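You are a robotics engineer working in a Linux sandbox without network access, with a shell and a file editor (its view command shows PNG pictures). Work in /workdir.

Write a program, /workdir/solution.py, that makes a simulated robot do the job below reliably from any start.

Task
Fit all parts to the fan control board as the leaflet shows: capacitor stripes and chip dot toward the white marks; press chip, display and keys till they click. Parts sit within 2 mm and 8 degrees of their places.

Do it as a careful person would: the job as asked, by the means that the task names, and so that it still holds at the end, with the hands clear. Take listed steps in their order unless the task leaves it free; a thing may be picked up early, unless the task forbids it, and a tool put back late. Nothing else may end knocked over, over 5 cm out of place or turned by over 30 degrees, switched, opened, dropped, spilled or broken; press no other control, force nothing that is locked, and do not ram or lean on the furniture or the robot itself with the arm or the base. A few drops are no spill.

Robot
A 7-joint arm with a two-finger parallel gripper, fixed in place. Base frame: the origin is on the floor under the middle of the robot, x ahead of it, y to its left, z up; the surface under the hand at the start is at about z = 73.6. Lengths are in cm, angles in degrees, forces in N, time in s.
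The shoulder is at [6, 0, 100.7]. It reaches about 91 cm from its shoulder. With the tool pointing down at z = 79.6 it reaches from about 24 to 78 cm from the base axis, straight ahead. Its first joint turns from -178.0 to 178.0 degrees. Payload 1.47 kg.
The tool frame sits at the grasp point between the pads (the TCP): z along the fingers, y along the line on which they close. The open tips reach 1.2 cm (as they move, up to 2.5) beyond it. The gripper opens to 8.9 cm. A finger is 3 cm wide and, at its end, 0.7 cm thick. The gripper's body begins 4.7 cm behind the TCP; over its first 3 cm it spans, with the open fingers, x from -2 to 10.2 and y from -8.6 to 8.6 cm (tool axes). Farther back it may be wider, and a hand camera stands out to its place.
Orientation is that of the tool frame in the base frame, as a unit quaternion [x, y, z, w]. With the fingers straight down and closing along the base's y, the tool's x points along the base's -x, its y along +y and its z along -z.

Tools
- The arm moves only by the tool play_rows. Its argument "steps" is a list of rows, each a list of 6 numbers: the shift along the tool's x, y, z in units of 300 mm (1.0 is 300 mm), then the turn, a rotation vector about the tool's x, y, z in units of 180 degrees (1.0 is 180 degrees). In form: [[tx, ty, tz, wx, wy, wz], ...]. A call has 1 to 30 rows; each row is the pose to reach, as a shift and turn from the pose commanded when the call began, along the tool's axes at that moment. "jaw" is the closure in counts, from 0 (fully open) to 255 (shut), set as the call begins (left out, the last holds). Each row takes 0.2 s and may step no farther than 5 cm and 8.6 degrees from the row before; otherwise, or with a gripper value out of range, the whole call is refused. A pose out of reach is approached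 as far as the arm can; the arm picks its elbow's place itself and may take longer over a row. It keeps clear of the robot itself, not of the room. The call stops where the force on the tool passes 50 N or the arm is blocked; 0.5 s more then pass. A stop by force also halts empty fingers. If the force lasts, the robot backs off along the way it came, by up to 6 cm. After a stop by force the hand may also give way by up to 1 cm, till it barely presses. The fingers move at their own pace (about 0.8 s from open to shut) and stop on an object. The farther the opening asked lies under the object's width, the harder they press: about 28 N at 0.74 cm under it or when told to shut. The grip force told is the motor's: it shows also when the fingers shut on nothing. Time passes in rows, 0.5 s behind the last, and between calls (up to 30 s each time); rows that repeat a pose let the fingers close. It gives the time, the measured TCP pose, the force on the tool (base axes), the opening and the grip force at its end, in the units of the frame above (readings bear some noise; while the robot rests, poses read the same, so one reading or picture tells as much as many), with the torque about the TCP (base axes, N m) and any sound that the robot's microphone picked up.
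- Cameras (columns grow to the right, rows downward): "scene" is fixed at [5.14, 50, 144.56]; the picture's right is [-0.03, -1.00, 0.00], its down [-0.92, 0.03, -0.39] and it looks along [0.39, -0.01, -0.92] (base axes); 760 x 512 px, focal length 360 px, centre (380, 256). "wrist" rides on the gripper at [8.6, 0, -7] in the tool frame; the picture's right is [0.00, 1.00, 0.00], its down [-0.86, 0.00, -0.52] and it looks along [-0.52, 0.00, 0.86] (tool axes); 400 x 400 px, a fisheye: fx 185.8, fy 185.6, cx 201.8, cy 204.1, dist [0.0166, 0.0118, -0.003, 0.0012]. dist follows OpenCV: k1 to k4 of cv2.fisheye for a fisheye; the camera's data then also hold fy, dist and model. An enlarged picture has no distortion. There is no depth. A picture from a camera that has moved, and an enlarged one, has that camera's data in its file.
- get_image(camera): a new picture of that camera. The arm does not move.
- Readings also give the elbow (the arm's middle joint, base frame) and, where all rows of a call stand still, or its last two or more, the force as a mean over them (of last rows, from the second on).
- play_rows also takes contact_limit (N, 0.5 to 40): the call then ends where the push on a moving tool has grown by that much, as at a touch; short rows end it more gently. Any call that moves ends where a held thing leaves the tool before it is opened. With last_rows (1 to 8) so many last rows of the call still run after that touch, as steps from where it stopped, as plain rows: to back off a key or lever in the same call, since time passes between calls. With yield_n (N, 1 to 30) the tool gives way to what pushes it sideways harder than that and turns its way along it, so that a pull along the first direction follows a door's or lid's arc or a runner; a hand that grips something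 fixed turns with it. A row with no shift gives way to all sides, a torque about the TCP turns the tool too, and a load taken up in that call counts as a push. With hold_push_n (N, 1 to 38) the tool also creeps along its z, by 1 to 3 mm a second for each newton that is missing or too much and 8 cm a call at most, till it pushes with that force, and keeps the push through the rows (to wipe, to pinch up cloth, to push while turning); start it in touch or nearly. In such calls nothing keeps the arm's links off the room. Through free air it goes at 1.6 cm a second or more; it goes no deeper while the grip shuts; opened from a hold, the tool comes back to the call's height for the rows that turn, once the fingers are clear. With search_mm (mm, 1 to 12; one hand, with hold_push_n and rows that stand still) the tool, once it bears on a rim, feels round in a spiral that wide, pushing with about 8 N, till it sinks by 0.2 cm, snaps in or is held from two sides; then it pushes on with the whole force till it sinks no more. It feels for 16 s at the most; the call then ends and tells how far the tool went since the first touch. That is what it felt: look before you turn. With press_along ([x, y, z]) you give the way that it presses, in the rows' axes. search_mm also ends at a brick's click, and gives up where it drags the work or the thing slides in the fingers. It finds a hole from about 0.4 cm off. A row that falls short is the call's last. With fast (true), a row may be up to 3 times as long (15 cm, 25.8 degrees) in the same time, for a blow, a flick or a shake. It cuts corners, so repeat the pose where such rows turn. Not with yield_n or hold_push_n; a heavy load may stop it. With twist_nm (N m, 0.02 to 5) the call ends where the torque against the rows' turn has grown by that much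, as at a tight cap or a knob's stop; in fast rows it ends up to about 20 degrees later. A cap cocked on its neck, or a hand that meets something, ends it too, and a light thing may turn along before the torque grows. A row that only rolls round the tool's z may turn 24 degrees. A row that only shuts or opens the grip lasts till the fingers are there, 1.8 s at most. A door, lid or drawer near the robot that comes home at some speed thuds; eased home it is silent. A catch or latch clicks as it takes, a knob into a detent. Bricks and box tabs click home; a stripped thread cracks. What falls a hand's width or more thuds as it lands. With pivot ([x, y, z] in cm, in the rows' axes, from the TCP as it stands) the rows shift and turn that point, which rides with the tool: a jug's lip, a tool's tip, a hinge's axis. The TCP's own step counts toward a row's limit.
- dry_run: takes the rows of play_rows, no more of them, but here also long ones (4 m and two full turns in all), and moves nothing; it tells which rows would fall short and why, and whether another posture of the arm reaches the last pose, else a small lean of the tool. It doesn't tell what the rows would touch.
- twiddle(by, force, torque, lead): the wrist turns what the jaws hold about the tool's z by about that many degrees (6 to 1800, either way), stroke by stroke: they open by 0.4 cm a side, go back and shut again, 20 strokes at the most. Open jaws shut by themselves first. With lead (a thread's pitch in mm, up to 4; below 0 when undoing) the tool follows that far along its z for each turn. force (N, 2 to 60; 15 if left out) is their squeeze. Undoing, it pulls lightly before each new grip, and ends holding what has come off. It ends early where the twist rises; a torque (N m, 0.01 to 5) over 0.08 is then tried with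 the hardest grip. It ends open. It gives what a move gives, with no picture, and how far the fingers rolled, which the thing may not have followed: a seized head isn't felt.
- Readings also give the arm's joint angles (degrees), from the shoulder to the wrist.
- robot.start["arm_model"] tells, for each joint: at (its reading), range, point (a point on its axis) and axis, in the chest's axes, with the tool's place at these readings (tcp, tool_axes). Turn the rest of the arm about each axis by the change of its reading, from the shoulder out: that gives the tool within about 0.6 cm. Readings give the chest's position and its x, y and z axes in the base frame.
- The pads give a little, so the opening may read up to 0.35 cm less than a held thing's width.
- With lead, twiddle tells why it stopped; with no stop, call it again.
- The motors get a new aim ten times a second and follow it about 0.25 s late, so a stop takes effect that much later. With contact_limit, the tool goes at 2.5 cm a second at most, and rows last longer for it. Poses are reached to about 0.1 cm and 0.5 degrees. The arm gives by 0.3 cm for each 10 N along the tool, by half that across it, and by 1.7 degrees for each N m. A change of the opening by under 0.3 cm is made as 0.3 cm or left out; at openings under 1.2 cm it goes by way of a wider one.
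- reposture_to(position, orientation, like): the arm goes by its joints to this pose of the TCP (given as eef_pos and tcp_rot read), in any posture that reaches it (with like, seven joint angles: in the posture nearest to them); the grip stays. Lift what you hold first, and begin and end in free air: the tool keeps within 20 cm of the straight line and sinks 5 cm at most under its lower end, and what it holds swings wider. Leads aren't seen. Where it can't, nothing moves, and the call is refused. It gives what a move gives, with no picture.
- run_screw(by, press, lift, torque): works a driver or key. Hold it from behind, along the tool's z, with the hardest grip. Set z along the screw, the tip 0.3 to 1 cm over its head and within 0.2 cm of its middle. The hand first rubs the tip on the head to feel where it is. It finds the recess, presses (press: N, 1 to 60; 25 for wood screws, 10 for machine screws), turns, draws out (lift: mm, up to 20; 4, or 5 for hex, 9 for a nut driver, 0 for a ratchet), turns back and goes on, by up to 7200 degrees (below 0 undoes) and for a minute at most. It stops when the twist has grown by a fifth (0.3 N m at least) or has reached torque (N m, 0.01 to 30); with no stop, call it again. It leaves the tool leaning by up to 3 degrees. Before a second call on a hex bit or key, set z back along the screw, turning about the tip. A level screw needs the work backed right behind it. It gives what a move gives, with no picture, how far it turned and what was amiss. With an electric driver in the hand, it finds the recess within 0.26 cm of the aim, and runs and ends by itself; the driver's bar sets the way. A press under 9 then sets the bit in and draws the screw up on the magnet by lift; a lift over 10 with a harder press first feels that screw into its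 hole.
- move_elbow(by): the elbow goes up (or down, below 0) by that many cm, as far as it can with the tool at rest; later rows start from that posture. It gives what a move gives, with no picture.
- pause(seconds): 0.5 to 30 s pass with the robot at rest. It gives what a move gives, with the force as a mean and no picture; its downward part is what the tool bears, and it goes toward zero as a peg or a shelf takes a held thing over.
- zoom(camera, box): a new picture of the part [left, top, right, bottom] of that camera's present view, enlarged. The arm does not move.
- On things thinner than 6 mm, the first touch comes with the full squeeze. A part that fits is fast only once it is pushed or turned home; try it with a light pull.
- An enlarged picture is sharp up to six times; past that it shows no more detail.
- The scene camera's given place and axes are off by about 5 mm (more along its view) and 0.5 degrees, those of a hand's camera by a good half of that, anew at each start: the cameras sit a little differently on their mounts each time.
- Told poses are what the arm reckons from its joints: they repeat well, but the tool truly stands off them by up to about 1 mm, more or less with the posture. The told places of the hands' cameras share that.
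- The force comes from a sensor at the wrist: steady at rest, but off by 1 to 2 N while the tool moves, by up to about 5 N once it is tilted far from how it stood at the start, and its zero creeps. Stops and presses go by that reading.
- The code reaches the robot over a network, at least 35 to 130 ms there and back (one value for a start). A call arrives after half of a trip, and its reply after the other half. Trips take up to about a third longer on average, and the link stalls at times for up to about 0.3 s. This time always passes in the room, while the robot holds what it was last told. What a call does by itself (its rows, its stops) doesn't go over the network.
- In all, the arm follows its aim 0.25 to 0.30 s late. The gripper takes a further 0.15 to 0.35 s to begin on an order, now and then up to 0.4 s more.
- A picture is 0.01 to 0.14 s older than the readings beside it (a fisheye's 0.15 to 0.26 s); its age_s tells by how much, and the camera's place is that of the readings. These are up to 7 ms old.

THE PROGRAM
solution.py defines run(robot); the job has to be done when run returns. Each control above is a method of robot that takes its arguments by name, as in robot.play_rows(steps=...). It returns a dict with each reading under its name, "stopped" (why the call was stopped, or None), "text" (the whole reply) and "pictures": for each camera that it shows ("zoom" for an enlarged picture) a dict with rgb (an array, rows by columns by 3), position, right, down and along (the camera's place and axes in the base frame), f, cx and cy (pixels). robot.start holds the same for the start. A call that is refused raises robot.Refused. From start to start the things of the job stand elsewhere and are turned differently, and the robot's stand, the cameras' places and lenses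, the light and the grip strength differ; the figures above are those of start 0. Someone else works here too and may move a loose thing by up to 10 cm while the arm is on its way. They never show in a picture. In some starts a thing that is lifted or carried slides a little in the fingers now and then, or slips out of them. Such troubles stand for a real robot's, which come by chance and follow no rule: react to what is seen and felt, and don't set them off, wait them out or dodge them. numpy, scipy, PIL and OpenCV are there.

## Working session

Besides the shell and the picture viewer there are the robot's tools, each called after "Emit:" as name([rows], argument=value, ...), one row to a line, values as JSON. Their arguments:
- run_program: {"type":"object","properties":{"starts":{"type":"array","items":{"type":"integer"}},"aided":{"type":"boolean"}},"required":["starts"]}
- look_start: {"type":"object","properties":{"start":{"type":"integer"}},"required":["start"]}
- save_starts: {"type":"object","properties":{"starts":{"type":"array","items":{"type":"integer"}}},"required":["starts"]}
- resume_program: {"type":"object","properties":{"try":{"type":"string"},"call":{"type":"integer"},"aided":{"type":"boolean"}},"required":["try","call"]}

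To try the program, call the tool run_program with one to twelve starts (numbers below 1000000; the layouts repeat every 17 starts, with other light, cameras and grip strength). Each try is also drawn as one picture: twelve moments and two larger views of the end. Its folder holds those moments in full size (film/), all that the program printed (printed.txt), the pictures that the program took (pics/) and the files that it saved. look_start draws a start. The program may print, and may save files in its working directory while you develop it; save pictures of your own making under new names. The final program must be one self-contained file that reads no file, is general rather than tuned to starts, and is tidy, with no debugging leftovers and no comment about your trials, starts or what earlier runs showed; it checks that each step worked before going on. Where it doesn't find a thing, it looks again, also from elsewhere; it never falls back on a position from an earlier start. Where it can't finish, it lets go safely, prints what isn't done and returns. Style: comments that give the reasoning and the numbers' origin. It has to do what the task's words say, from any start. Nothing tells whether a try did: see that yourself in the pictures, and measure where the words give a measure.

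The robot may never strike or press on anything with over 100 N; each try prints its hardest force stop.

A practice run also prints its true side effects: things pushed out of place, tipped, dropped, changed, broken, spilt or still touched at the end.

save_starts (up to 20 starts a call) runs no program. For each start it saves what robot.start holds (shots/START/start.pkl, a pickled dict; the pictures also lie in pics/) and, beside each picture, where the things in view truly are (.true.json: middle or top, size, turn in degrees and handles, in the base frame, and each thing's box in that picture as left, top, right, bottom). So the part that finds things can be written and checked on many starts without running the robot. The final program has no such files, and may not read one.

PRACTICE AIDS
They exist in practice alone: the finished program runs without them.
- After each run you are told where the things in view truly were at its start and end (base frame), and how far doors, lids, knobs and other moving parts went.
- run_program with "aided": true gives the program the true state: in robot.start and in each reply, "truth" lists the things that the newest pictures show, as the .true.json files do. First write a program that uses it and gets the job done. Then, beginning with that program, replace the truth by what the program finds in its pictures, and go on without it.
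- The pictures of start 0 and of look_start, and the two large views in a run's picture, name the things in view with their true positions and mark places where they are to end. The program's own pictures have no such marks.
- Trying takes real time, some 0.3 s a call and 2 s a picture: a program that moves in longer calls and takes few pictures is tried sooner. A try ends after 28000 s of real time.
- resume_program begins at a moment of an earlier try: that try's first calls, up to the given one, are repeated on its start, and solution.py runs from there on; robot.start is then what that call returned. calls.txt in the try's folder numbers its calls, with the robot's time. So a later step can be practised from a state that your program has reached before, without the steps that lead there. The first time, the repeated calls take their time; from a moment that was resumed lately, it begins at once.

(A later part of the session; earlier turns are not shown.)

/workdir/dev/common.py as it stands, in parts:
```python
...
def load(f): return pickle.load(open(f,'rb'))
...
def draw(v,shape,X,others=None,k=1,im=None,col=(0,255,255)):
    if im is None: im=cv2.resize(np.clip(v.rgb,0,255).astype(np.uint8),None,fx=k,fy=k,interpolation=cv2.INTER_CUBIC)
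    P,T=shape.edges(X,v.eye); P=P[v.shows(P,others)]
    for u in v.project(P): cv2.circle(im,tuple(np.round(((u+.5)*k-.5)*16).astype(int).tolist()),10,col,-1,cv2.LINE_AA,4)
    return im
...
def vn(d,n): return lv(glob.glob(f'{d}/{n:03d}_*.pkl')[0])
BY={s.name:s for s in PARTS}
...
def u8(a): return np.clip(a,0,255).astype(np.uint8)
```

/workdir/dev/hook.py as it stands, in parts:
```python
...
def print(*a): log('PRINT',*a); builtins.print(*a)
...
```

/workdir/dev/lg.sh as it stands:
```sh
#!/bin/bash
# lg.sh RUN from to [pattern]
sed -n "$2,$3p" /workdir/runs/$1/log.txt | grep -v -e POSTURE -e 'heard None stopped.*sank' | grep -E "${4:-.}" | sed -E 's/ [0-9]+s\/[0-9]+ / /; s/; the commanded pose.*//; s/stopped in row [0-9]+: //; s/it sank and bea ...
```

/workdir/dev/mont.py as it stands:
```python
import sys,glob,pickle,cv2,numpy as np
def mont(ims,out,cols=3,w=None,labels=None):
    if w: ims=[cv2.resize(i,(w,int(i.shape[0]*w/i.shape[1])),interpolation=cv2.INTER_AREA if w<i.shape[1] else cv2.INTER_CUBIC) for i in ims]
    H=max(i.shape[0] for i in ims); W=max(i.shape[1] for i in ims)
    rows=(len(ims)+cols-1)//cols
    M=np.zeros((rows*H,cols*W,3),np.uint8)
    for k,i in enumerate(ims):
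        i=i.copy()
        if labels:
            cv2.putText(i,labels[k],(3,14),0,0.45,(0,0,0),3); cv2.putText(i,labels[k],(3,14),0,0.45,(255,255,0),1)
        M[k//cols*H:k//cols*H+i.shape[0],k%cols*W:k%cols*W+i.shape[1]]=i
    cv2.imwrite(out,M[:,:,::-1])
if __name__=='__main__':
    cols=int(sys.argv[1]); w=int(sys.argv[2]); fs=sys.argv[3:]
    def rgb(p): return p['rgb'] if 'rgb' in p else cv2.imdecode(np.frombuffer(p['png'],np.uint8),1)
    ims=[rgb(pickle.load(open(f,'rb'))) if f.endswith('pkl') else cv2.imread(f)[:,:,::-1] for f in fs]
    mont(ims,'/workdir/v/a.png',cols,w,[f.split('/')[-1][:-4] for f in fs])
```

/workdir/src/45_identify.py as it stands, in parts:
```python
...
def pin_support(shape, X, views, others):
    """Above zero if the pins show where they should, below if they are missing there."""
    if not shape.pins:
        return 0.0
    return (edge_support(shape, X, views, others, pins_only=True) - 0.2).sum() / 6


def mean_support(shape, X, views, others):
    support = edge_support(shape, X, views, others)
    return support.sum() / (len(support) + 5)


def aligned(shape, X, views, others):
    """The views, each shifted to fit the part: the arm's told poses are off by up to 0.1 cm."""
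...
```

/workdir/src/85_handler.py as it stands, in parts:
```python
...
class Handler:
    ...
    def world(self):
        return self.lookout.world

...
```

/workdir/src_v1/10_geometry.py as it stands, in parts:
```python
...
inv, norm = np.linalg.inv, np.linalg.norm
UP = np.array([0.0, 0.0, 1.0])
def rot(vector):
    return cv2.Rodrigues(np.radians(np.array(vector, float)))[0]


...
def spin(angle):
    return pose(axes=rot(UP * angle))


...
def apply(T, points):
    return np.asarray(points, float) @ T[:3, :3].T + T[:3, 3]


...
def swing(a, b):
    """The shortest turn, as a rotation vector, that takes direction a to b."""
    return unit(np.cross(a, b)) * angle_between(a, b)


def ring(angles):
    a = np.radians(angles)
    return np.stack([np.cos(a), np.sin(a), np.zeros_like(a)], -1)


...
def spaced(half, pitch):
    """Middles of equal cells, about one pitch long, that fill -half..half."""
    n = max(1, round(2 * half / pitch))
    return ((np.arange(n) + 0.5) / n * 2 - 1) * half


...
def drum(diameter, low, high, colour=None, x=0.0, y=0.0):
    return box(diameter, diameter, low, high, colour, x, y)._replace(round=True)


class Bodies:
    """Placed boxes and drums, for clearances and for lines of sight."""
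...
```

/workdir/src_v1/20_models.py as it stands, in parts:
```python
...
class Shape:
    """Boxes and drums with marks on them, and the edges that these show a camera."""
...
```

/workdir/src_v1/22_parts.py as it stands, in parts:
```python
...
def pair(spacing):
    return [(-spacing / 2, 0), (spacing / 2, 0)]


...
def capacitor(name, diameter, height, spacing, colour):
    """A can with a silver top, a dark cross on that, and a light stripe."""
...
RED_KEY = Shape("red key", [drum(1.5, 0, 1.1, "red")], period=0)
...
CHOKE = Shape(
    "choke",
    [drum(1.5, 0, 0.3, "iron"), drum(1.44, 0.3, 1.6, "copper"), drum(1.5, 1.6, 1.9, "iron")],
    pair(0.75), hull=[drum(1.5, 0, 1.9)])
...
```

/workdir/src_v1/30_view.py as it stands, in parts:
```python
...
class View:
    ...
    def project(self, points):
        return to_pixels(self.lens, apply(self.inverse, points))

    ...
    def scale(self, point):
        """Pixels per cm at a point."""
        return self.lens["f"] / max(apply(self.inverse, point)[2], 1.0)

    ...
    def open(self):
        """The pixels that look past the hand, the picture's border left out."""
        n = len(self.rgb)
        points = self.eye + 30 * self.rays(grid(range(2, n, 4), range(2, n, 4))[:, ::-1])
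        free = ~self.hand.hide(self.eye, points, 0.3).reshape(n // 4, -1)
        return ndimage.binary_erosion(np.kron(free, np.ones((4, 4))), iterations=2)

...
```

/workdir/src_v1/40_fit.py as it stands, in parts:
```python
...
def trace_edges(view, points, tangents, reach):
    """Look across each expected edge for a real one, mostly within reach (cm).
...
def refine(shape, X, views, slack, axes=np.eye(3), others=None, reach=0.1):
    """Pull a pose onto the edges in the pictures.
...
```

```bash
cd /workdir && ls runs/020_start2/i27* runs/020_start1/i08* ; cat > dev/u1.py <<'E'
from common import *
d='/workdir/runs/020_start2'
I=load(glob.glob(d+'/i275*')[0]); X=I['m'][2]; ims=[]
def crop(v,im,c,half=2.0):
    u=v.project(c).astype(int); r=int(half*v.scale(c)); im=np.pad(im,((r,r),(r,r),(0,0))); return im[u[1]:u[1]+2*r,u[0]:u[0]+2*r]
for n in I['views']+[278]:
    v=vn(d,n); ims.append(crop(v,draw(v,CHOKE,X),apply(X,CHOKE.middle)))
for n in (279,282):
    v=vn(d,n); H=load(f'{d}/h{n}.pk'); ims.append(crop(v,draw(v,CHOKE,H['X']),apply(H['X'],CHOKE.middle)))
d='/workdir/runs/020_start1'
I=load(glob.glob(d+'/i081*')[0]); X=I['m'][2]
for n in I['views']+[171]:
    v=vn(d,n); ims.append(crop(v,u8(v.rgb),apply(X,RED_KEY.middle)))
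for n in (174,175):
    v=vn(d,n); H=load(f'{d}/h{n}.pk'); ims.append(crop(v,draw(v,RED_KEY,H['X']),apply(H['X'],RED_KEY.middle)))
mont(ims,'/workdir/v/a.png',4,330)
E
cd dev && python3 u1.py; sed -n 108,116p ../runs/020_start1/log.txt; grep -A12 '===== red' ../runs/020_start2/log.txt | cut -c1-150
```

```text
runs/020_start1/i081_3_49.pk
runs/020_start1/i084_3_185.pk
runs/020_start1/i087_3_80.pk
runs/020_start2/i275_3_489.pk
[518 625s/863 v171] ===== red key (2.2, -3.6, 0.37)
[518 625s/863 v171]   plan r69 t0 -> seat c1.3 w1.5 lean0/0 tip[-0.2  0.2  0.1] y[0.71 0.71 0.  ]
[522 631s/870 v172]   confirm [-0.03  0.02  0.  ] rate 0.73 T-
[531 644s/891 v173]   load [ 0.02 -0.04  0.02] [ 0. -0. -0.] w 1.4 18.4 sup 0.76 T-
[534 649s/901 v174]   board True [-0.01  0.02  0.  ] -0.01
[535 649s/901 v175]   load [-0.    0.02 -0.  ] [ 0. -0. -0.] w 1.4 17.9 sup 0.81 T-
[538 652s/908 v176]   load [0.02 0.01 0.02] [-0. -0.  0.] w 1.4 17.2 sup 0.8 T-
[541 657s/917 v176]    tap [0.09 0.25 0.51] [-0.46 -0.75  4.94]
[544 662s/927 v176]    tap [-0.06  0.05  0.48] [-0.4  -0.83  5.24]
[535 697s/943 v174] ===== red key (2.2, -3.6, 0.37)
[535 697s/944 v174]   plan r28 t0 -> seat c1.5 w1.5 lean0/0 tip[ 0.1 -0.3  0.2] y[-0.87 -0.5  -0.  ]
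[539 703s/951 v175]   confirm [-0.06  0.05  0.  ] rate 0.81 T-
[548 716s/970 v176]   load [-0.01  0.02 -0.01] [-0. -0.  0.] w 1.48 15.9 sup 0.83 T-
[551 720s/978 v177]   board True [0.03 0.   0.  ] 0.02
[552 720s/979 v178]   load [0.01 0.01 0.01] [-0. -0.  0.] w 1.48 16.1 sup 0.81 T-
[555 724s/988 v179]   load [-0.   -0.01 -0.  ] [-0. -0.  0.] w 1.48 16.1 sup 0.78 T-
[558 729s/998 v179]    tap [-0.24 -0.22  0.35] [-0.97 -0.03  3.87]
[561 733s/1008 v179]    tap [ 0.02 -0.    0.27] [-1.5  -0.03  2.39]
[562 735s/1013 v179]    pushed [-0.    0.02  0.08] [-2.27 -0.34  5.43]
[564 736s/1017 v180]   load [-0.02 -0.02 -0.02] [-0. -0.  0.] w 1.48 16.3 sup 0.75 T-
[565 738s/1021 v180]    eased [0.02 0.01 0.07] [-1.31 -0.16  3.31]
[570 744s/1029 v181]   board True [-0.03  0.02  0.  ] 0.02
```

View /workdir/v/a.png

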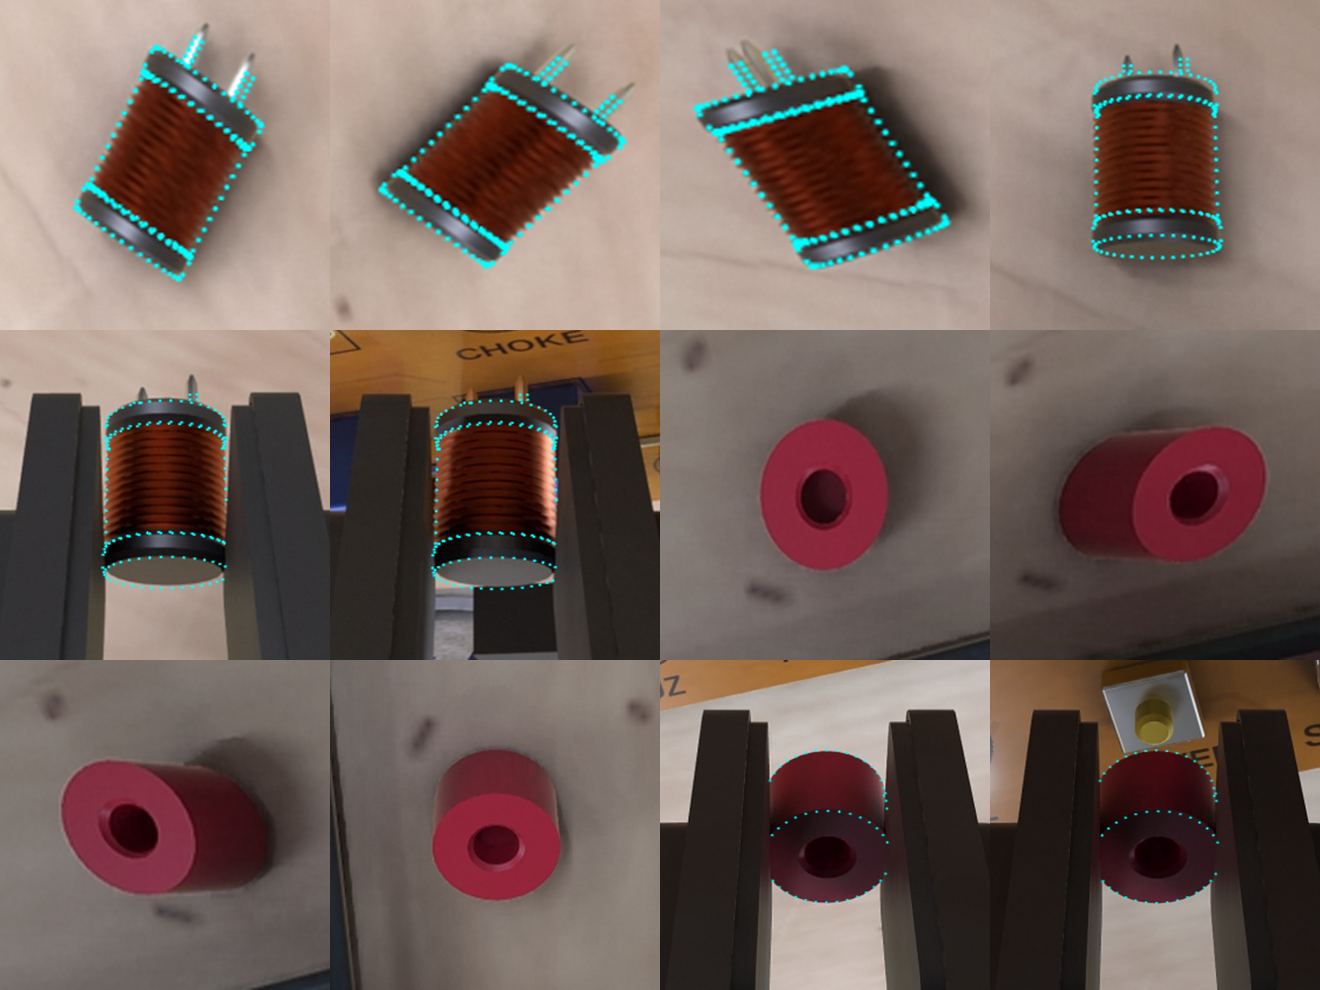

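```bash
cd /workdir && cat >> dev/common.py <<'E'
def crop(v,im,c,half=2.0,k=1):
    u=(v.project(c)*k).astype(int); r=int(half*v.scale(c)*k); im=np.pad(im,((r,r),(r,r),(0,0))); return im[u[1]:u[1]+2*r,u[0]:u[0]+2*r]
def lo(I):
    o=Bodies([]); o.__dict__.update(I['others']); return o
E
cat > dev/u2.py <<'E'
from common import *
d='/workdir/runs/020_start2'
I=load(glob.glob(d+'/i275*')[0]); X=I['m'][2]; o=lo(I)
vs=[vn(d,n) for n in I['views']]; va=aligned(CHOKE,X,vs,o)
print([ (a.eye-v.eye) for a,v in zip(va,vs)], X[2])
R=np.arange(-24,25,3)
print(R)
for v in va: print(np.array([pin_support(CHOKE,X@spin(r),[v],o) for r in R]).round(1))
ims=[]
for r in (None,-13):
  for v in va:
    Y=X@spin(r or 0); im=draw(v,CHOKE,Y,k=3) if r else cv2.resize(u8(v.rgb),None,fx=3,fy=3,interpolation=cv2.INTER_CUBIC)
    ims.append(crop(v,im,apply(X,-0.25*UP),0.8,3))
mont(ims,'/workdir/v/a.png',3,330)
E
cd dev; python3 u2.py; ls ../runs | tr '\n' ' '; ls ../runs/*/i*.pk | cut -d/ -f3 | uniq -c; ls ../shots | tr '\n' ' '; python3 - <<'E'
import json,glob
for s in range(17):
    for f in glob.glob(f'/workdir/shots/{s}/pics/*.true.json'):
        T=json.load(open(f)); T=T['things'] if isinstance(T,dict) else T
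        print(s,f[-15:-10],len(T),[(t['name'][:5],t.get('tilt')) for t in T if 'key' in t['name'] or 'display' in t['name']])
E
```

```text
[array([-0.002, -0.001, -0.   ]), array([-0.008, -0.006,  0.   ]), array([0.009, 0.006, 0.001])] [-0.35  -0.937  0.    74.177]
[-24 -21 -18 -15 -12  -9  -6  -3   0   3   6   9  12  15  18  21  24]
[1.1 1.1 1.1 1.2 1.2 1.3 1.4 1.5 1.5 1.4 1.2 1.  0.6 0.6 0.8 1.5 1.6]
[0.7 0.5 0.4 0.6 1.  1.1 1.3 1.3 1.3 1.2 1.3 1.2 1.  1.  1.1 1.1 1.1]
[0.2 0.5 0.6 0.5 0.4 0.3 0.5 1.1 1.4 1.2 0.8 0.6 0.9 1.1 1.  0.7 0.9]
002_start0 003_start3 005_start14 005_start9 006_start9 007_start9 008_start9 009_start9 010_start9 011_start9 012_start0 012_start1 012_start10 012_start11 012_start12 012_start2 012_start3 012_start4 012_start5 012_start6 012_start7 012_start8 013_start0 013_start4 013_start7 013_start9 014_start0 014_start20 014_start21 014_start22 014_start24 014_start25 014_start27 014_start28 014_start29 014_start31 014_start32 014_start33 015_start24 016_start1 016_start13 016_start2 016_start22 016_start25 016_start26 016_start33 016_start6 017_start13 018_start1 018_start5 018_start8 018_start9 019_start9 020_start1 020_start2      60 019_start9
     30 020_start1
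     27 020_start2
0 1 10 11 12 13 14 15 16 17 18 19 2 20 21 22 23 24 25 26 27 28 29 3 30 31 32 33 4 5 6 7 8 9 0 wrist 16 []
0 scene 16 []
1 wrist 16 []
1 scene 16 []
2 wrist 16 [('two-d', 0)]
2 scene 16 [('two-d', 0)]
3 wrist 16 []
3 scene 16 []
4 wrist 16 []
4 scene 16 []
5 wrist 16 []
5 scene 16 []
6 wrist 16 []
6 scene 16 []
7 wrist 16 []
7 scene 16 []
8 wrist 16 []
8 scene 16 []
9 wrist 16 []
9 scene 16 []
10 wrist 16 []
10 scene 16 []
11 wrist 16 []
11 scene 16 []
12 wrist 16 []
12 scene 16 []
13 wrist 16 []
13 scene 16 []
14 wrist 16 []
14 scene 16 []
15 wrist 16 [('two-d', 0)]
15 scene 16 [('two-d', 0)]
16 wrist 16 []
16 scene 16 []
```

View /workdir/v/a.png

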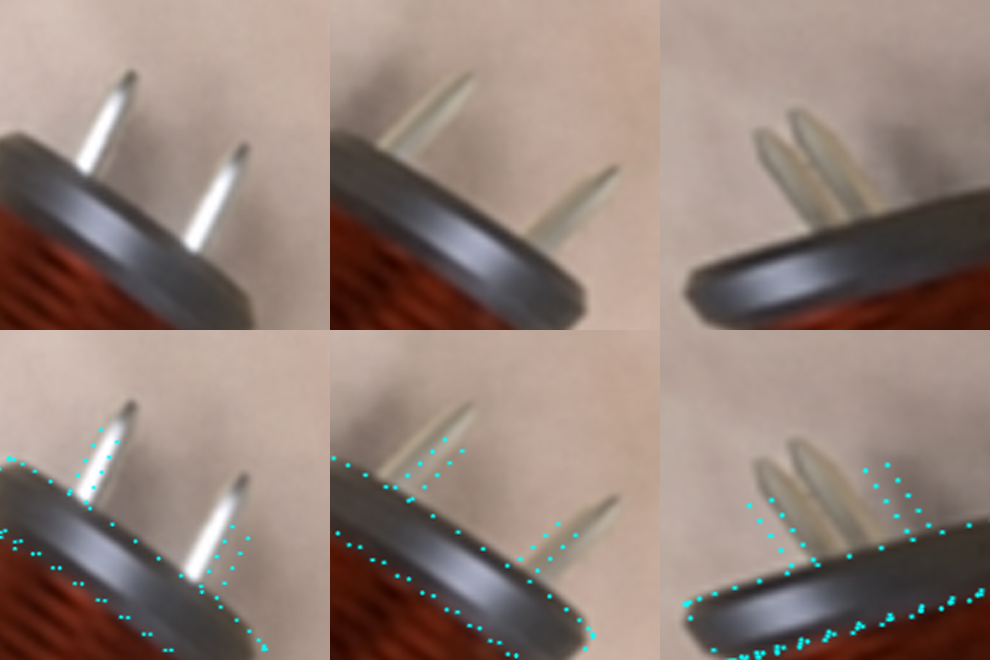

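```bash
cd /workdir && grep ' id ' runs/020_start1/log.txt | sed -E 's/^[^]]*\]//; s/  +/ /g' | cut -c1-120 | head -24; grep -A7 '===== brown capacitor (3.8' runs/020_start1/log.txt | cut -c20-150;  dev/lg.sh 020_start2 1 2000 '=====|tap|pushed|PRINT' 150 | grep -v plan | cut -d']' -f2- | awk '/=====/{printf "\n%s:",substr($2,1,6);next}{gsub(/[][]/,""); printf " %s %s/%s",substr($1,1,1),$4,int($7)}' | cut -c1-200; echo; cat runs/020_start[12]/log.txt | grep ' load ' | grep -v 'T-$' | sed -E 's/.*T\[//; s/\].*yaw//' | awk '{d=sqrt($1*$1+$2*$2); if(d>0.12||$3>0.12||$3<-0.12) print NR,$0} END{print NR}'
```

```text
 id [49, 52, 55] [56.27 23.83 76.38] 0.71 white key True T-
 id [50, 53, 56] [53.54 27.94 76.38] 0.78 white key True T-
 id [57, 59, 61] [50.67 30.69 76.38] 0.69 white key True T-
 id [62, 63, 64] [33.41 31.03 74.98] 0.61 brown capacitor True T[ 0. -0.05 -0.04] tilt 90/90 yaw 1
 id [65, 66, 67] [27.33 25.92 74.98] 0.81 cooler True T[-0.01 -0.06 0.02] tilt 90/90 yaw -180
 id [68, 70, 71] [52.98 34.1 76.38] 0.66 brown capacitor True T[-0.02 -0. -0.06] tilt 0/0 yaw -0
 id [73, 75, 76] [56.8 30.46 76.38] 0.67 purple capacitor True T[ 0.02 0.01 -0.02] tilt 0/0 yaw 1
 id [78, 79, 80] [60.79 26.8 76.38] 0.65 purple capacitor True T[ 0.03 0. -0.05] tilt 0/0 yaw -1
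 id [81, 82, 83] [63.71 38.56 74.98] 0.7 red key True T-
 id [84, 85, 86] [50.09 48.06 74.98] 0.69 grey capacitor True T[ 0.04 -0.04 0.03] tilt 90/90 yaw 180
 id [87, 88, 89] [32.26 65.58 74.98] 0.7 choke True T[ 0.03 -0.07 0. ] tilt 90/90 yaw 0
 id [90, 93, 95] [22.22 62.56 76.38] 0.81 relay True T[-0.04 -0.05 -0. ] tilt 0/0 yaw 1
 id [97, 99, 101] [18.51 58.65 76.38] 0.69 chip True T[ 0.02 -0.09 -0.03] tilt 0/0 yaw -0
 id [102, 105, 107] [14.66 62.21 76.38] 0.79 display True T-
 id [108, 110, 112] [18.32 66.18 76.38] 0.84 relay True T[ 0.04 -0.05 0.01] tilt 0/0 yaw 0
 id [113, 115, 116] [14.46 69.76 76.38] 0.81 relay True T[ 0.03 -0.06 0. ] tilt 0/0 yaw -0
 id [118, 119, 120] [10.72 65.81 76.38] 0.72 terminal strip True T[-0.01 0.03 0.03] tilt 0/0 yaw 180
 id [121, 122, 123] [25.97 76.58 74.98] 0.7 buzzer True T[-0.01 -0.04 0.01] tilt 31/31 yaw 0
 id [124, 125, 126] [ 4.48 70.67 74.98] 0.59 transformer True T[-0.02 -0.07 -0.06] tilt 0/0 yaw 1
 id [127, 128, 129] [-1.86 61.9 74.98] 0.82 yellow capacitor True T[ 0.06 -0.02 -0.02] tilt 90/90 yaw 0
 id [183, 184, 185] [63.72 38.64 74.98] 0.71 red key True T-
 id [198, 199, 200] [63.68 38.62 74.99] 0.7 red key True T-
 id [213, 214, 215] [63.67 38.62 74.99] 0.7 red key True T-
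 id [228, 229, 230] [63.67 38.67 74.98] 0.7 red key True T-
99] ===== brown capacitor (3.8, -0.2, 0)
99]   plan r58 t0 -> seat c1.0 w1.6 lean0/0 tip[-0.   0.   0.3] y[0. 1. 0.]
00]   confirm [-0.06 -0.04 -0.  ] rate 0.62 T[ 0.04 -0.06 -0.06] tilt 0/0 yaw 1
01]   load [ 0.19 -0.01 -0.24] [ 0.  2. -0.] w 1.6 19.5 sup 0.88 T[ 0.12 -0.18  0.25] tilt 0/2 yaw 1
02]   board True [ 0.02 -0.02 -0.  ] 0.02
03]   load [0.01 0.01 0.01] [-0. -0.  0.] w 1.6 19.5 sup 0.83 T[-0.11  0.1   0.23] tilt 2/0 yaw 1
04]   load [-0.02 -0.02 -0.03] [ 0.  0. -0.] w 1.6 19.0 sup 0.83 T[-0.13  0.09  0.23] tilt 2/0 yaw 1
04]    tap [-0.02  0.32  0.27] [0.02 0.11 2.5 ]

displa: t .54/8 t .26/1
chip: t .42/6 t .38/6 t .42/4 t .17/0
white: t .4/6 t .14/0
white: t .41/6 t .15/1
white: t .41/5 t .14/0
red: t .35/3 t .27/2 p .08/5
termin: t .24/1 t .1/0 p .03/4
buzzer: t .49/7 t .2/0
relay: t .42/5 t .36/4 p .14/14
relay: t .49/7 t .39/4 p ./13
relay: t .5/7 t .42/9 p .23/15
purple: t .46/5 t .13/0
purple: t .48/7 t .19/0
brown: t .52/5 t .38/6 p .31/14
brown: t .52/8 t .12/0
choke: t .53/7 t .51/6 t .48/6 t .53/8 t .5/7 t .46/6 p .38/15 t .67/9 t .71/11 t .73/10 t .7/10 t .7/10 t .7/9 t .66/11 t .67/9 t .66/9 t .47/5 t .45/5 t .41/5 p .13/12 t .37/3 p -.09/17
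yellow: t .51/7 t .15/0
grey: t .52/7 t .16/0
cooler: t .52/8 t .17/0
transf: t .53/7 t .11/0

8 -0.1  -0.24  0.09 -0
9 0.15 0.09 0.2  0
10 0.12 0.08 0.17 0
11 0.06 0.1  0.21 -1
30  0.04 -0.16 -0.06 1
31  0.05 -0.01 -0.16 -1
32  0.04  0.06 -0.13 -2
33  0.12 -0.18  0.25 1
34 -0.11  0.1   0.23 1
35 -0.13  0.09  0.23 1
36 -0.13  0.07  0.25 1
43 0.03 0.15 0.17 1
44 -0.06  0.1   0.17 -0
45 -0.08 -0.    0.2  180
46 -0.1  -0.09  0.17 -180
66  0.02 -0.04 -0.15 -0
67 -0.    0.03 -0.13 0
103 -0.1   0.42  0.08 -5
112 -0.38  0.13 -0.23 14
113  0.17 -0.01  0.03 13
115 0.16 0.04 0.05 10
116  0.23 -0.02  0.29 11
132
```

```bash
cd /workdir && grep -A14 '===== terminal' runs/020_start2/log.txt | cut -c22-150; cat > dev/u3.py <<'E'
from common import *
from collections import defaultdict
def one(f):
    H=load(f); sh=BY[H['shape']]; d=os.path.dirname(f)
    g=glob.glob(f"{d}/{H['view']-1:03d}_*.pkl")[0]
    if 'confirm' not in g: return None
    v=vn(d,H['view']); X=H['X0']; m=apply(X,sh.middle); S=rot(swing(UP,m-v.eye))
    same=refine(sh,X,[v],[.1,.1,.003,.1,.1,.5],S); free=refine(sh,same,[v],[.1,.1,.5,.1,.1,.5],S)
    return sh.name,((apply(free,sh.middle)-m)@S)[2],norm(apply(same,sh.middle)-m),mean_support(sh,same,[v],None),mean_support(sh,free,[v],None)
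R=defaultdict(list)
for r in Pool(2).map(one,sorted(glob.glob('/workdir/runs/0*/h*.pk'))):
    if r: R[r[0]].append(r[1:])
for k,a in R.items():
    a=np.array(a); print(k[:8],'depth',a[:,0].round(2),'shift',a[:,1].max().round(2),'sup',a[:,2].min().round(2),a[:,2].mean().round(2),a[:,3].mean().round(2))
E
cd dev; python3 u3.py
```

```text
===== terminal strip (-10.3, 3.6, 0)
  plan r58 t0 -> seat c0.8 w1.2 lean0/0 tip[-0.   0.   0.5] y[ 0. -1. -0.]
  confirm [0.01 0.01 0.01] rate 0.78 T[-0.04 -0.   -0.09] tilt 0/0 yaw 180
  load [0.01 0.04 0.01] [-0. -0.  0.] w 1.2 16.8 sup 0.75 T[-0.04  0.02 -0.01] tilt 0/0 yaw 180
  board True [ 0.03 -0.04 -0.  ] -0.02
  load [-0.01 -0.02 -0.01] [ 0. -0. -0.] w 1.2 17.0 sup 0.76 T[ 0.01  0.02 -0.05] tilt 1/0 yaw 179
  load [0.01 0.02 0.01] [-0. -0.  0.] w 1.2 17.2 sup 0.75 T[-0.02  0.01 -0.08] tilt 0/0 yaw 180
   tap [ 0.01 -0.03  0.24] [3.34 0.75 1.13]
   tap [-0.   -0.08  0.1 ] [0.06 0.06 0.13]
   pushed [-0.01 -0.08  0.03] [-1.77 -0.77  4.04]
  load [-0.02 -0.04 -0.02] [ 0. -0. -0.] w 1.2 16.8 sup 0.73 T[0.04 0.06 0.03] tilt 0/0 yaw 180
   eased [ 0.01 -0.04  0.01] [-0.84 -0.41  2.54]
  board True [-0.07  0.03 -0.  ] 0.16
   seat [0.   0.04 0.04] 0.77 0.57 T[ 0.06  0.   -0.06] tilt 0/0 yaw 179
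   top [-0.05  0.06 -0.  ]
display depth [ 0.03  0.   -0.08] shift 0.06 sup 0.8 0.81 0.82
chip depth [ 0.02  0.08 -0.17 -0.04 -0.13] shift 0.04 sup 0.63 0.74 0.76
white ke depth [ 0.09  0.04 -0.   -0.    0.    0.   -0.02  0.02 -0.09] shift 0.06 sup 0.72 0.76 0.76
red key depth [0.07 0.06 0.08 0.05 0.05 0.  ] shift 0.07 sup 0.76 0.79 0.79
terminal depth [0.1  0.09 0.01] shift 0.05 sup 0.74 0.75 0.75
buzzer depth [ 0.15  0.4   0.36  0.35  0.35  0.36  0.3   0.3   0.45  0.45  0.34  0.26 -0.05] shift 0.11 sup 0.53 0.61 0.67
relay depth [ 0.14  0.09  0.12  0.17  0.03 -0.    0.11  0.13  0.17  0.1   0.25  0.13  0.02  0.15  0.1 ] shift 0.08 sup 0.66 0.74 0.77
purple c depth [0.25 0.2  0.34 0.24 0.15 0.22] shift 0.05 sup 0.71 0.79 0.83
brown ca depth [ 0.09  0.23  0.19  0.21 -0.2   0.    0.12  0.17] shift 0.15 sup 0.64 0.72 0.75
choke depth [0.36 0.19 0.35 0.17 0.11 0.17] shift 0.08 sup 0.61 0.75 0.78
yellow c depth [-0.03  0.24  0.21 -0.   -0.   -0.01  0.18  0.04] shift 0.12 sup 0.71 0.77 0.81
grey cap depth [ 0.15 -0.01 -0.02 -0.08 -0.06  0.06  0.12  0.08 -0.05] shift 0.09 sup 0.61 0.76 0.78
cooler depth [-0.03  0.22  0.13  0.05  0.15  0.09] shift 0.07 sup 0.72 0.76 0.77
transfor depth [ 0.06 -0.1  -0.11] shift 0.06 sup 0.57 0.7 0.71
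```

```bash
cd /workdir && cat > dev/u4.py <<'E'
from common import *
from collections import defaultdict
mk={'buzzer':lambda a,b:Shape("buzzer", [drum(1.7+a, 0, 1.2+b, "black")], pair(0.76), discs=[(0, 0.15)]),
'purple capacitor':lambda a,b:capacitor("p", 1.25+a, 2.0+b, 0.52, "purple"),'brown capacitor':lambda a,b:capacitor("b", 1.6+a, 2.6+b, 0.75, "brown"),
'choke':lambda a,b:Shape("choke",[drum(1.5+a, 0, 0.3, "iron"), drum(1.44+a, 0.3, 1.6+b, "copper"), drum(1.5+a, 1.6+b, 1.9+b, "iron")],pair(0.75))}
def one(name):
    D=[]
    for f in sorted(glob.glob('/workdir/runs/0*/h*.pk')):
        H=load(f); d=os.path.dirname(f)
        if H['shape']==name and 'confirm' in glob.glob(f"{d}/{H['view']-1:03d}_*.pkl")[0]: D.append((vn(d,H['view']),H['X0']))
    D=D[-5:]; out=name+'\n'
    for a in (0,-.02,-.04,-.06):
        for b in (0,-.03,-.06):
            sh=mk[name](a,b); r=[]
            for v,X in D:
                m=apply(X,sh.middle); S=rot(swing(UP,m-v.eye)); same=refine(sh,X,[v],[.1,.1,.003,.1,.1,.5],S); free=refine(sh,same,[v],[.1,.1,.5,.1,.1,.5],S)
                r.append((mean_support(sh,same,[v],None),((apply(free,sh.middle)-m)@S)[2]))
            out+=f' {a} {b}: {np.mean(r,0).round(2)}'
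        out+='\n'
    return out
print(*Pool(2).map(one,mk))
d='/workdir/runs/020_start1'
I=load(glob.glob(d+'/i081*')[0]); X=I['m'][2]; vs=aligned(RED_KEY,X,[vn(d,n) for n in I['views']],None)
for r in np.arange(.22,.38,.02):
    out=ring(spaced(180,10)); s=[]
    for v in vs:
        _,o,c,sg=trace_edges(v,apply(X,out*r+1.1*UP),np.cross(UP,out)@X[:3,:3].T,0.02); s.append((c*np.exp(-.5*(o/sg)**2)).mean())
    print(round(r,2),np.round(s,2))
E
cd dev; python3 u4.py
```

```text
buzzer
 0 0: [0.64 0.29] 0 -0.03: [0.66 0.19] 0 -0.06: [0.68 0.1 ]
 -0.02 0: [0.68 0.18] -0.02 -0.03: [0.68 0.16] -0.02 -0.06: [0.7  0.07]
 -0.04 0: [0.71 0.14] -0.04 -0.03: [0.71 0.05] -0.04 -0.06: [ 0.7  -0.04]
 -0.06 0: [0.73 0.02] -0.06 -0.03: [ 0.71 -0.06] -0.06 -0.06: [ 0.69 -0.14]
 purple capacitor
 0 0: [0.8  0.23] 0 -0.03: [0.81 0.11] 0 -0.06: [0.79 0.03]
 -0.02 0: [0.84 0.11] -0.02 -0.03: [0.83 0.05] -0.02 -0.06: [0.81 0.03]
 -0.04 0: [ 0.86 -0.01] -0.04 -0.03: [ 0.84 -0.1 ] -0.04 -0.06: [ 0.81 -0.14]
 -0.06 0: [ 0.84 -0.13] -0.06 -0.03: [ 0.81 -0.21] -0.06 -0.06: [ 0.78 -0.3 ]
 brown capacitor
 0 0: [0.74 0.06] 0 -0.03: [ 0.74 -0.01] 0 -0.06: [ 0.72 -0.05]
 -0.02 0: [0.77 0.07] -0.02 -0.03: [ 0.77 -0.  ] -0.02 -0.06: [ 0.74 -0.06]
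 -0.04 0: [ 0.79 -0.01] -0.04 -0.03: [ 0.78 -0.08] -0.04 -0.06: [ 0.75 -0.15]
 -0.06 0: [ 0.78 -0.09] -0.06 -0.03: [ 0.76 -0.16] -0.06 -0.06: [ 0.73 -0.24]
 choke
 0 0: [0.78 0.2 ] 0 -0.03: [0.79 0.1 ] 0 -0.06: [ 0.76 -0.02]
 -0.02 0: [0.79 0.13] -0.02 -0.03: [0.79 0.02] -0.02 -0.06: [ 0.76 -0.09]
 -0.04 0: [0.79 0.05] -0.04 -0.03: [ 0.79 -0.07] -0.04 -0.06: [ 0.75 -0.18]
 -0.06 0: [ 0.79 -0.  ] -0.06 -0.03: [ 0.78 -0.13] -0.06 -0.06: [ 0.72 -0.26]

0.22 [0.06 0.36 0.36]
0.24 [0.38 0.3  0.29]
0.26 [0.85 0.25 0.19]
0.28 [0.81 0.35 0.29]
0.3 [0.34 0.53 0.52]
0.32 [0.26 0.8  0.79]
0.34 [0.36 0.82 0.79]
0.36 [0.2  0.56 0.48]
```

```bash
cd /workdir/dev && grep -l 'identify(' *.py; cat t10.py t12.py | cut -c1-220; ls ../runs/014_start20 | head -8 | tr '\n' ' '; ls ../runs/014_start20 | wc -l; ls ../runs/016_start22 | tail -8 | tr '\n' ' '; ls ../runs/018_start5 | tail -8 | tr '\n' ' '; ls ../*.pk ../v/*.pk *.pk 2>/dev/null
```

```text
hook.py
r9.py
def run(robot):
    robot=Spy(robot)
    try:
        arm=Arm(robot); eyes=Eyes(arm); L=Lookout(arm,eyes)
        for _ in range(3):
            try:
                L.find_furniture(); w=L.world; L.calibrate(); break
            except Trouble as e: log('trouble',e)
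        T={}
        z0=Eyes.zoom
        def z(self,c):
            v=z0(self,c)
            for t in _S['truth']: T[t['name'],tuple(np.round(t['centre']))]=t
            return v
        Eyes.zoom=z
        wide=L.wide_views(azimuth_of(w.board[:3,3])+np.array([-30,5,40])); w.clutter=find_clutter(wide,w)
        views=L.scan(0)
        sl=[1,1,.01,.01,.01,3]
        w.pads=[refine(PAD,X,views,sl,reach=.4) for X in w.pads]; w.leaflet=refine(LEAFLET,w.leaflet,views,sl,reach=.6); w.set_height(w.table[2,3])
        w.things=find_patches(views,w,False); log('patches',len(w.things))
        todo=[t for t in w.things if abs(apply(inv(bench_frame(w.pads)),t.centre)[0])<52][:23]; groups={}
        dump_world(w,'world',truth=list(T.values()),groups=groups)
        while todo:
            t=min(todo,key=lambda t:norm(t.centre-arm.tip)); near=[o for o in todo if o is not t and norm(o.centre-t.centre)<6]
            try: vs=L.close_views(t,near)
            except Trouble as e: log('trouble',e); todo.remove(t); continue
            for o,v in vs.items():
                if o is t or len(v)==3: todo.remove(o); groups[w.things.index(o)]=[x.n for x in v]
            log(t.centre,len(near),[len(v) for v in vs.values()],[int(angle_between(v.eye-t.centre,UP)) for v in vs[t]])
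        dump_world(w,'world',truth=list(T.values()),groups=groups)
    except Exception: log(traceback.format_exc())
def run(robot):
    robot=Spy(robot)
    try:
        arm=Arm(robot)
        for q1 in (-15,-22,-27,-35,-50,-70):
            for q2,q4 in ((-45,149),(-45,120),(-35,149),(-35,120),(-25,125)):
                q=np.array([q1,q2,0,q4,0,42.5,0.])
                try: arm.turn_joints(q); log('ok',q,arm.tool[:3,3],arm.joints)
                except robot.Refused: pass
    except Exception: log(traceback.format_exc())
000_wide_views.pkl 001_wide_views.pkl 002_wide_views.pkl 003_sight_holes.pkl 004_sight_holes.pkl 005_track_board.pkl 006_sight_holes.pkl 007_sight_holes.pkl 151
calls.txt film film.png log.txt pics printed.txt solution.py world.pk film film.png log.txt pics printed.txt s0091.pk solution.py w0091.pk cal14.pk
cal9.pk
cal9b.pk
id0.pk
id1.pk
poses.pk
```

```bash
cd /workdir/dev && cat r9.py | cut -c1-260; python3 - <<'E'
from common import *
for f in ('id0.pk','id1.pk'):
    D=load(f); print(type(D),len(D),str(list(D)[0] if not isinstance(D,dict) else list(D.items())[0])[:400])
E
```

```text
from common import *
def job(d):
    w=lw(d+'/world.pk'); out=[]; scr=w.screens()
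    for k,g in sorted(w.d['groups'].items()):
        if not g: continue
        p=w.things[k]; vs=[vn(d,n) for n in g]; t0=time.time()
        T=[t for t in w.d['truth'] if t['name'] in NM and norm((p.centre-t['centre'])[:2])<1.5]
        fl=[(h,bool(abs(h-w.table[2,3]-1.4)<.1)) for h in np.unique(w.floor(p.cells))]
        M=identify(vs,p.cells,fl,scr,PARTS)
        out.append((d,k,[(m.score,m.shape and m.shape.name,m.pose) for m in M],M[0].roll_known,T[0] if T else None,time.time()-t0))
    return out
if __name__=='__main__':
    R=sum(Pool(2).map(job,[f[:-9] for f in sorted(glob.glob('../runs/'+sys.argv[1]+'/world.pk'))]),[]); pickle.dump(R,open('id1.pk','wb'))
<class 'list'> 266 ('../runs/014_start0', 0, 'red key', array([[ 1.   ,  0.005,  0.008, 30.025],
       [ 0.005, -1.   ,  0.018, 20.837],
       [ 0.008, -0.018, -1.   , 74.772],
       [ 0.   ,  0.   ,  0.   ,  1.   ]]), np.float64(0.473394580835031), False, [(array(['red', 'red', 'red', 'red', 'red', 'red', 'red', 'red', 'red', 'red', 'red', 'red', 'red', 'red', 'red', 'red', 'red', 'red', 'red', 'red', 'red',
   
<class 'list'> 358 ('../runs/014_start0', 0, [(np.float64(0.8079318313457575), 'red key', array([[ 1.   , -0.   , -0.   , 30.03 ],
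       [ 0.   ,  1.   , -0.   , 20.846],
       [ 0.   ,  0.   ,  1.   , 73.666],
       [ 0.   ,  0.   ,  0.   ,  1.   ]])), (np.float64(0.8078994942832324), 'red key', array([[ 1.   , -0.   , -0.   , 30.03 ],
       [ 0.   ,  1.   , -0.   , 20.846],
       [ 0.   ,  0.   ,  1.   , 73.6
```

```bash
cd /workdir/dev && cat >> common.py <<'E'
def cases(names):
    """(run dir, shape, pose, view numbers, truth)"""
    out=[]
    for d,k,M,rk,T,_ in load('/workdir/dev/id1.pk'):
        if M[0][1] in names and M[0][0]>.42: out.append((d,BY[M[0][1]],M[0][2],load(d+'/world.pk')['groups'][k],T))
    for f in sorted(glob.glob('../runs/*/i*.pk')):
        I=load(f)
        if I['m'][1] in names and I['m'][0]>.42: out.append((os.path.dirname(f),BY[I['m'][1]],I['m'][2],I['views'],None))
    return out
E
cat > u5.py <<'E'
from common import *
ims=[];L=[]
for d,sh,X,g,T in cases(['red key','white key','display','chip']):
    if '/020' in d: continue
    v=vn(d,g[0]); ims.append(crop(v,u8(v.rgb),apply(X,sh.middle),sh.radius+.1)); L.append(str(int(d.split('start')[1])%17))
o=np.argsort([int(l) for l in L],kind='stable')
mont([ims[i] for i in o],'/workdir/v/a.png',18,70,[L[i] for i in o])
E
python3 u5.py
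```

```text
(no output)
```

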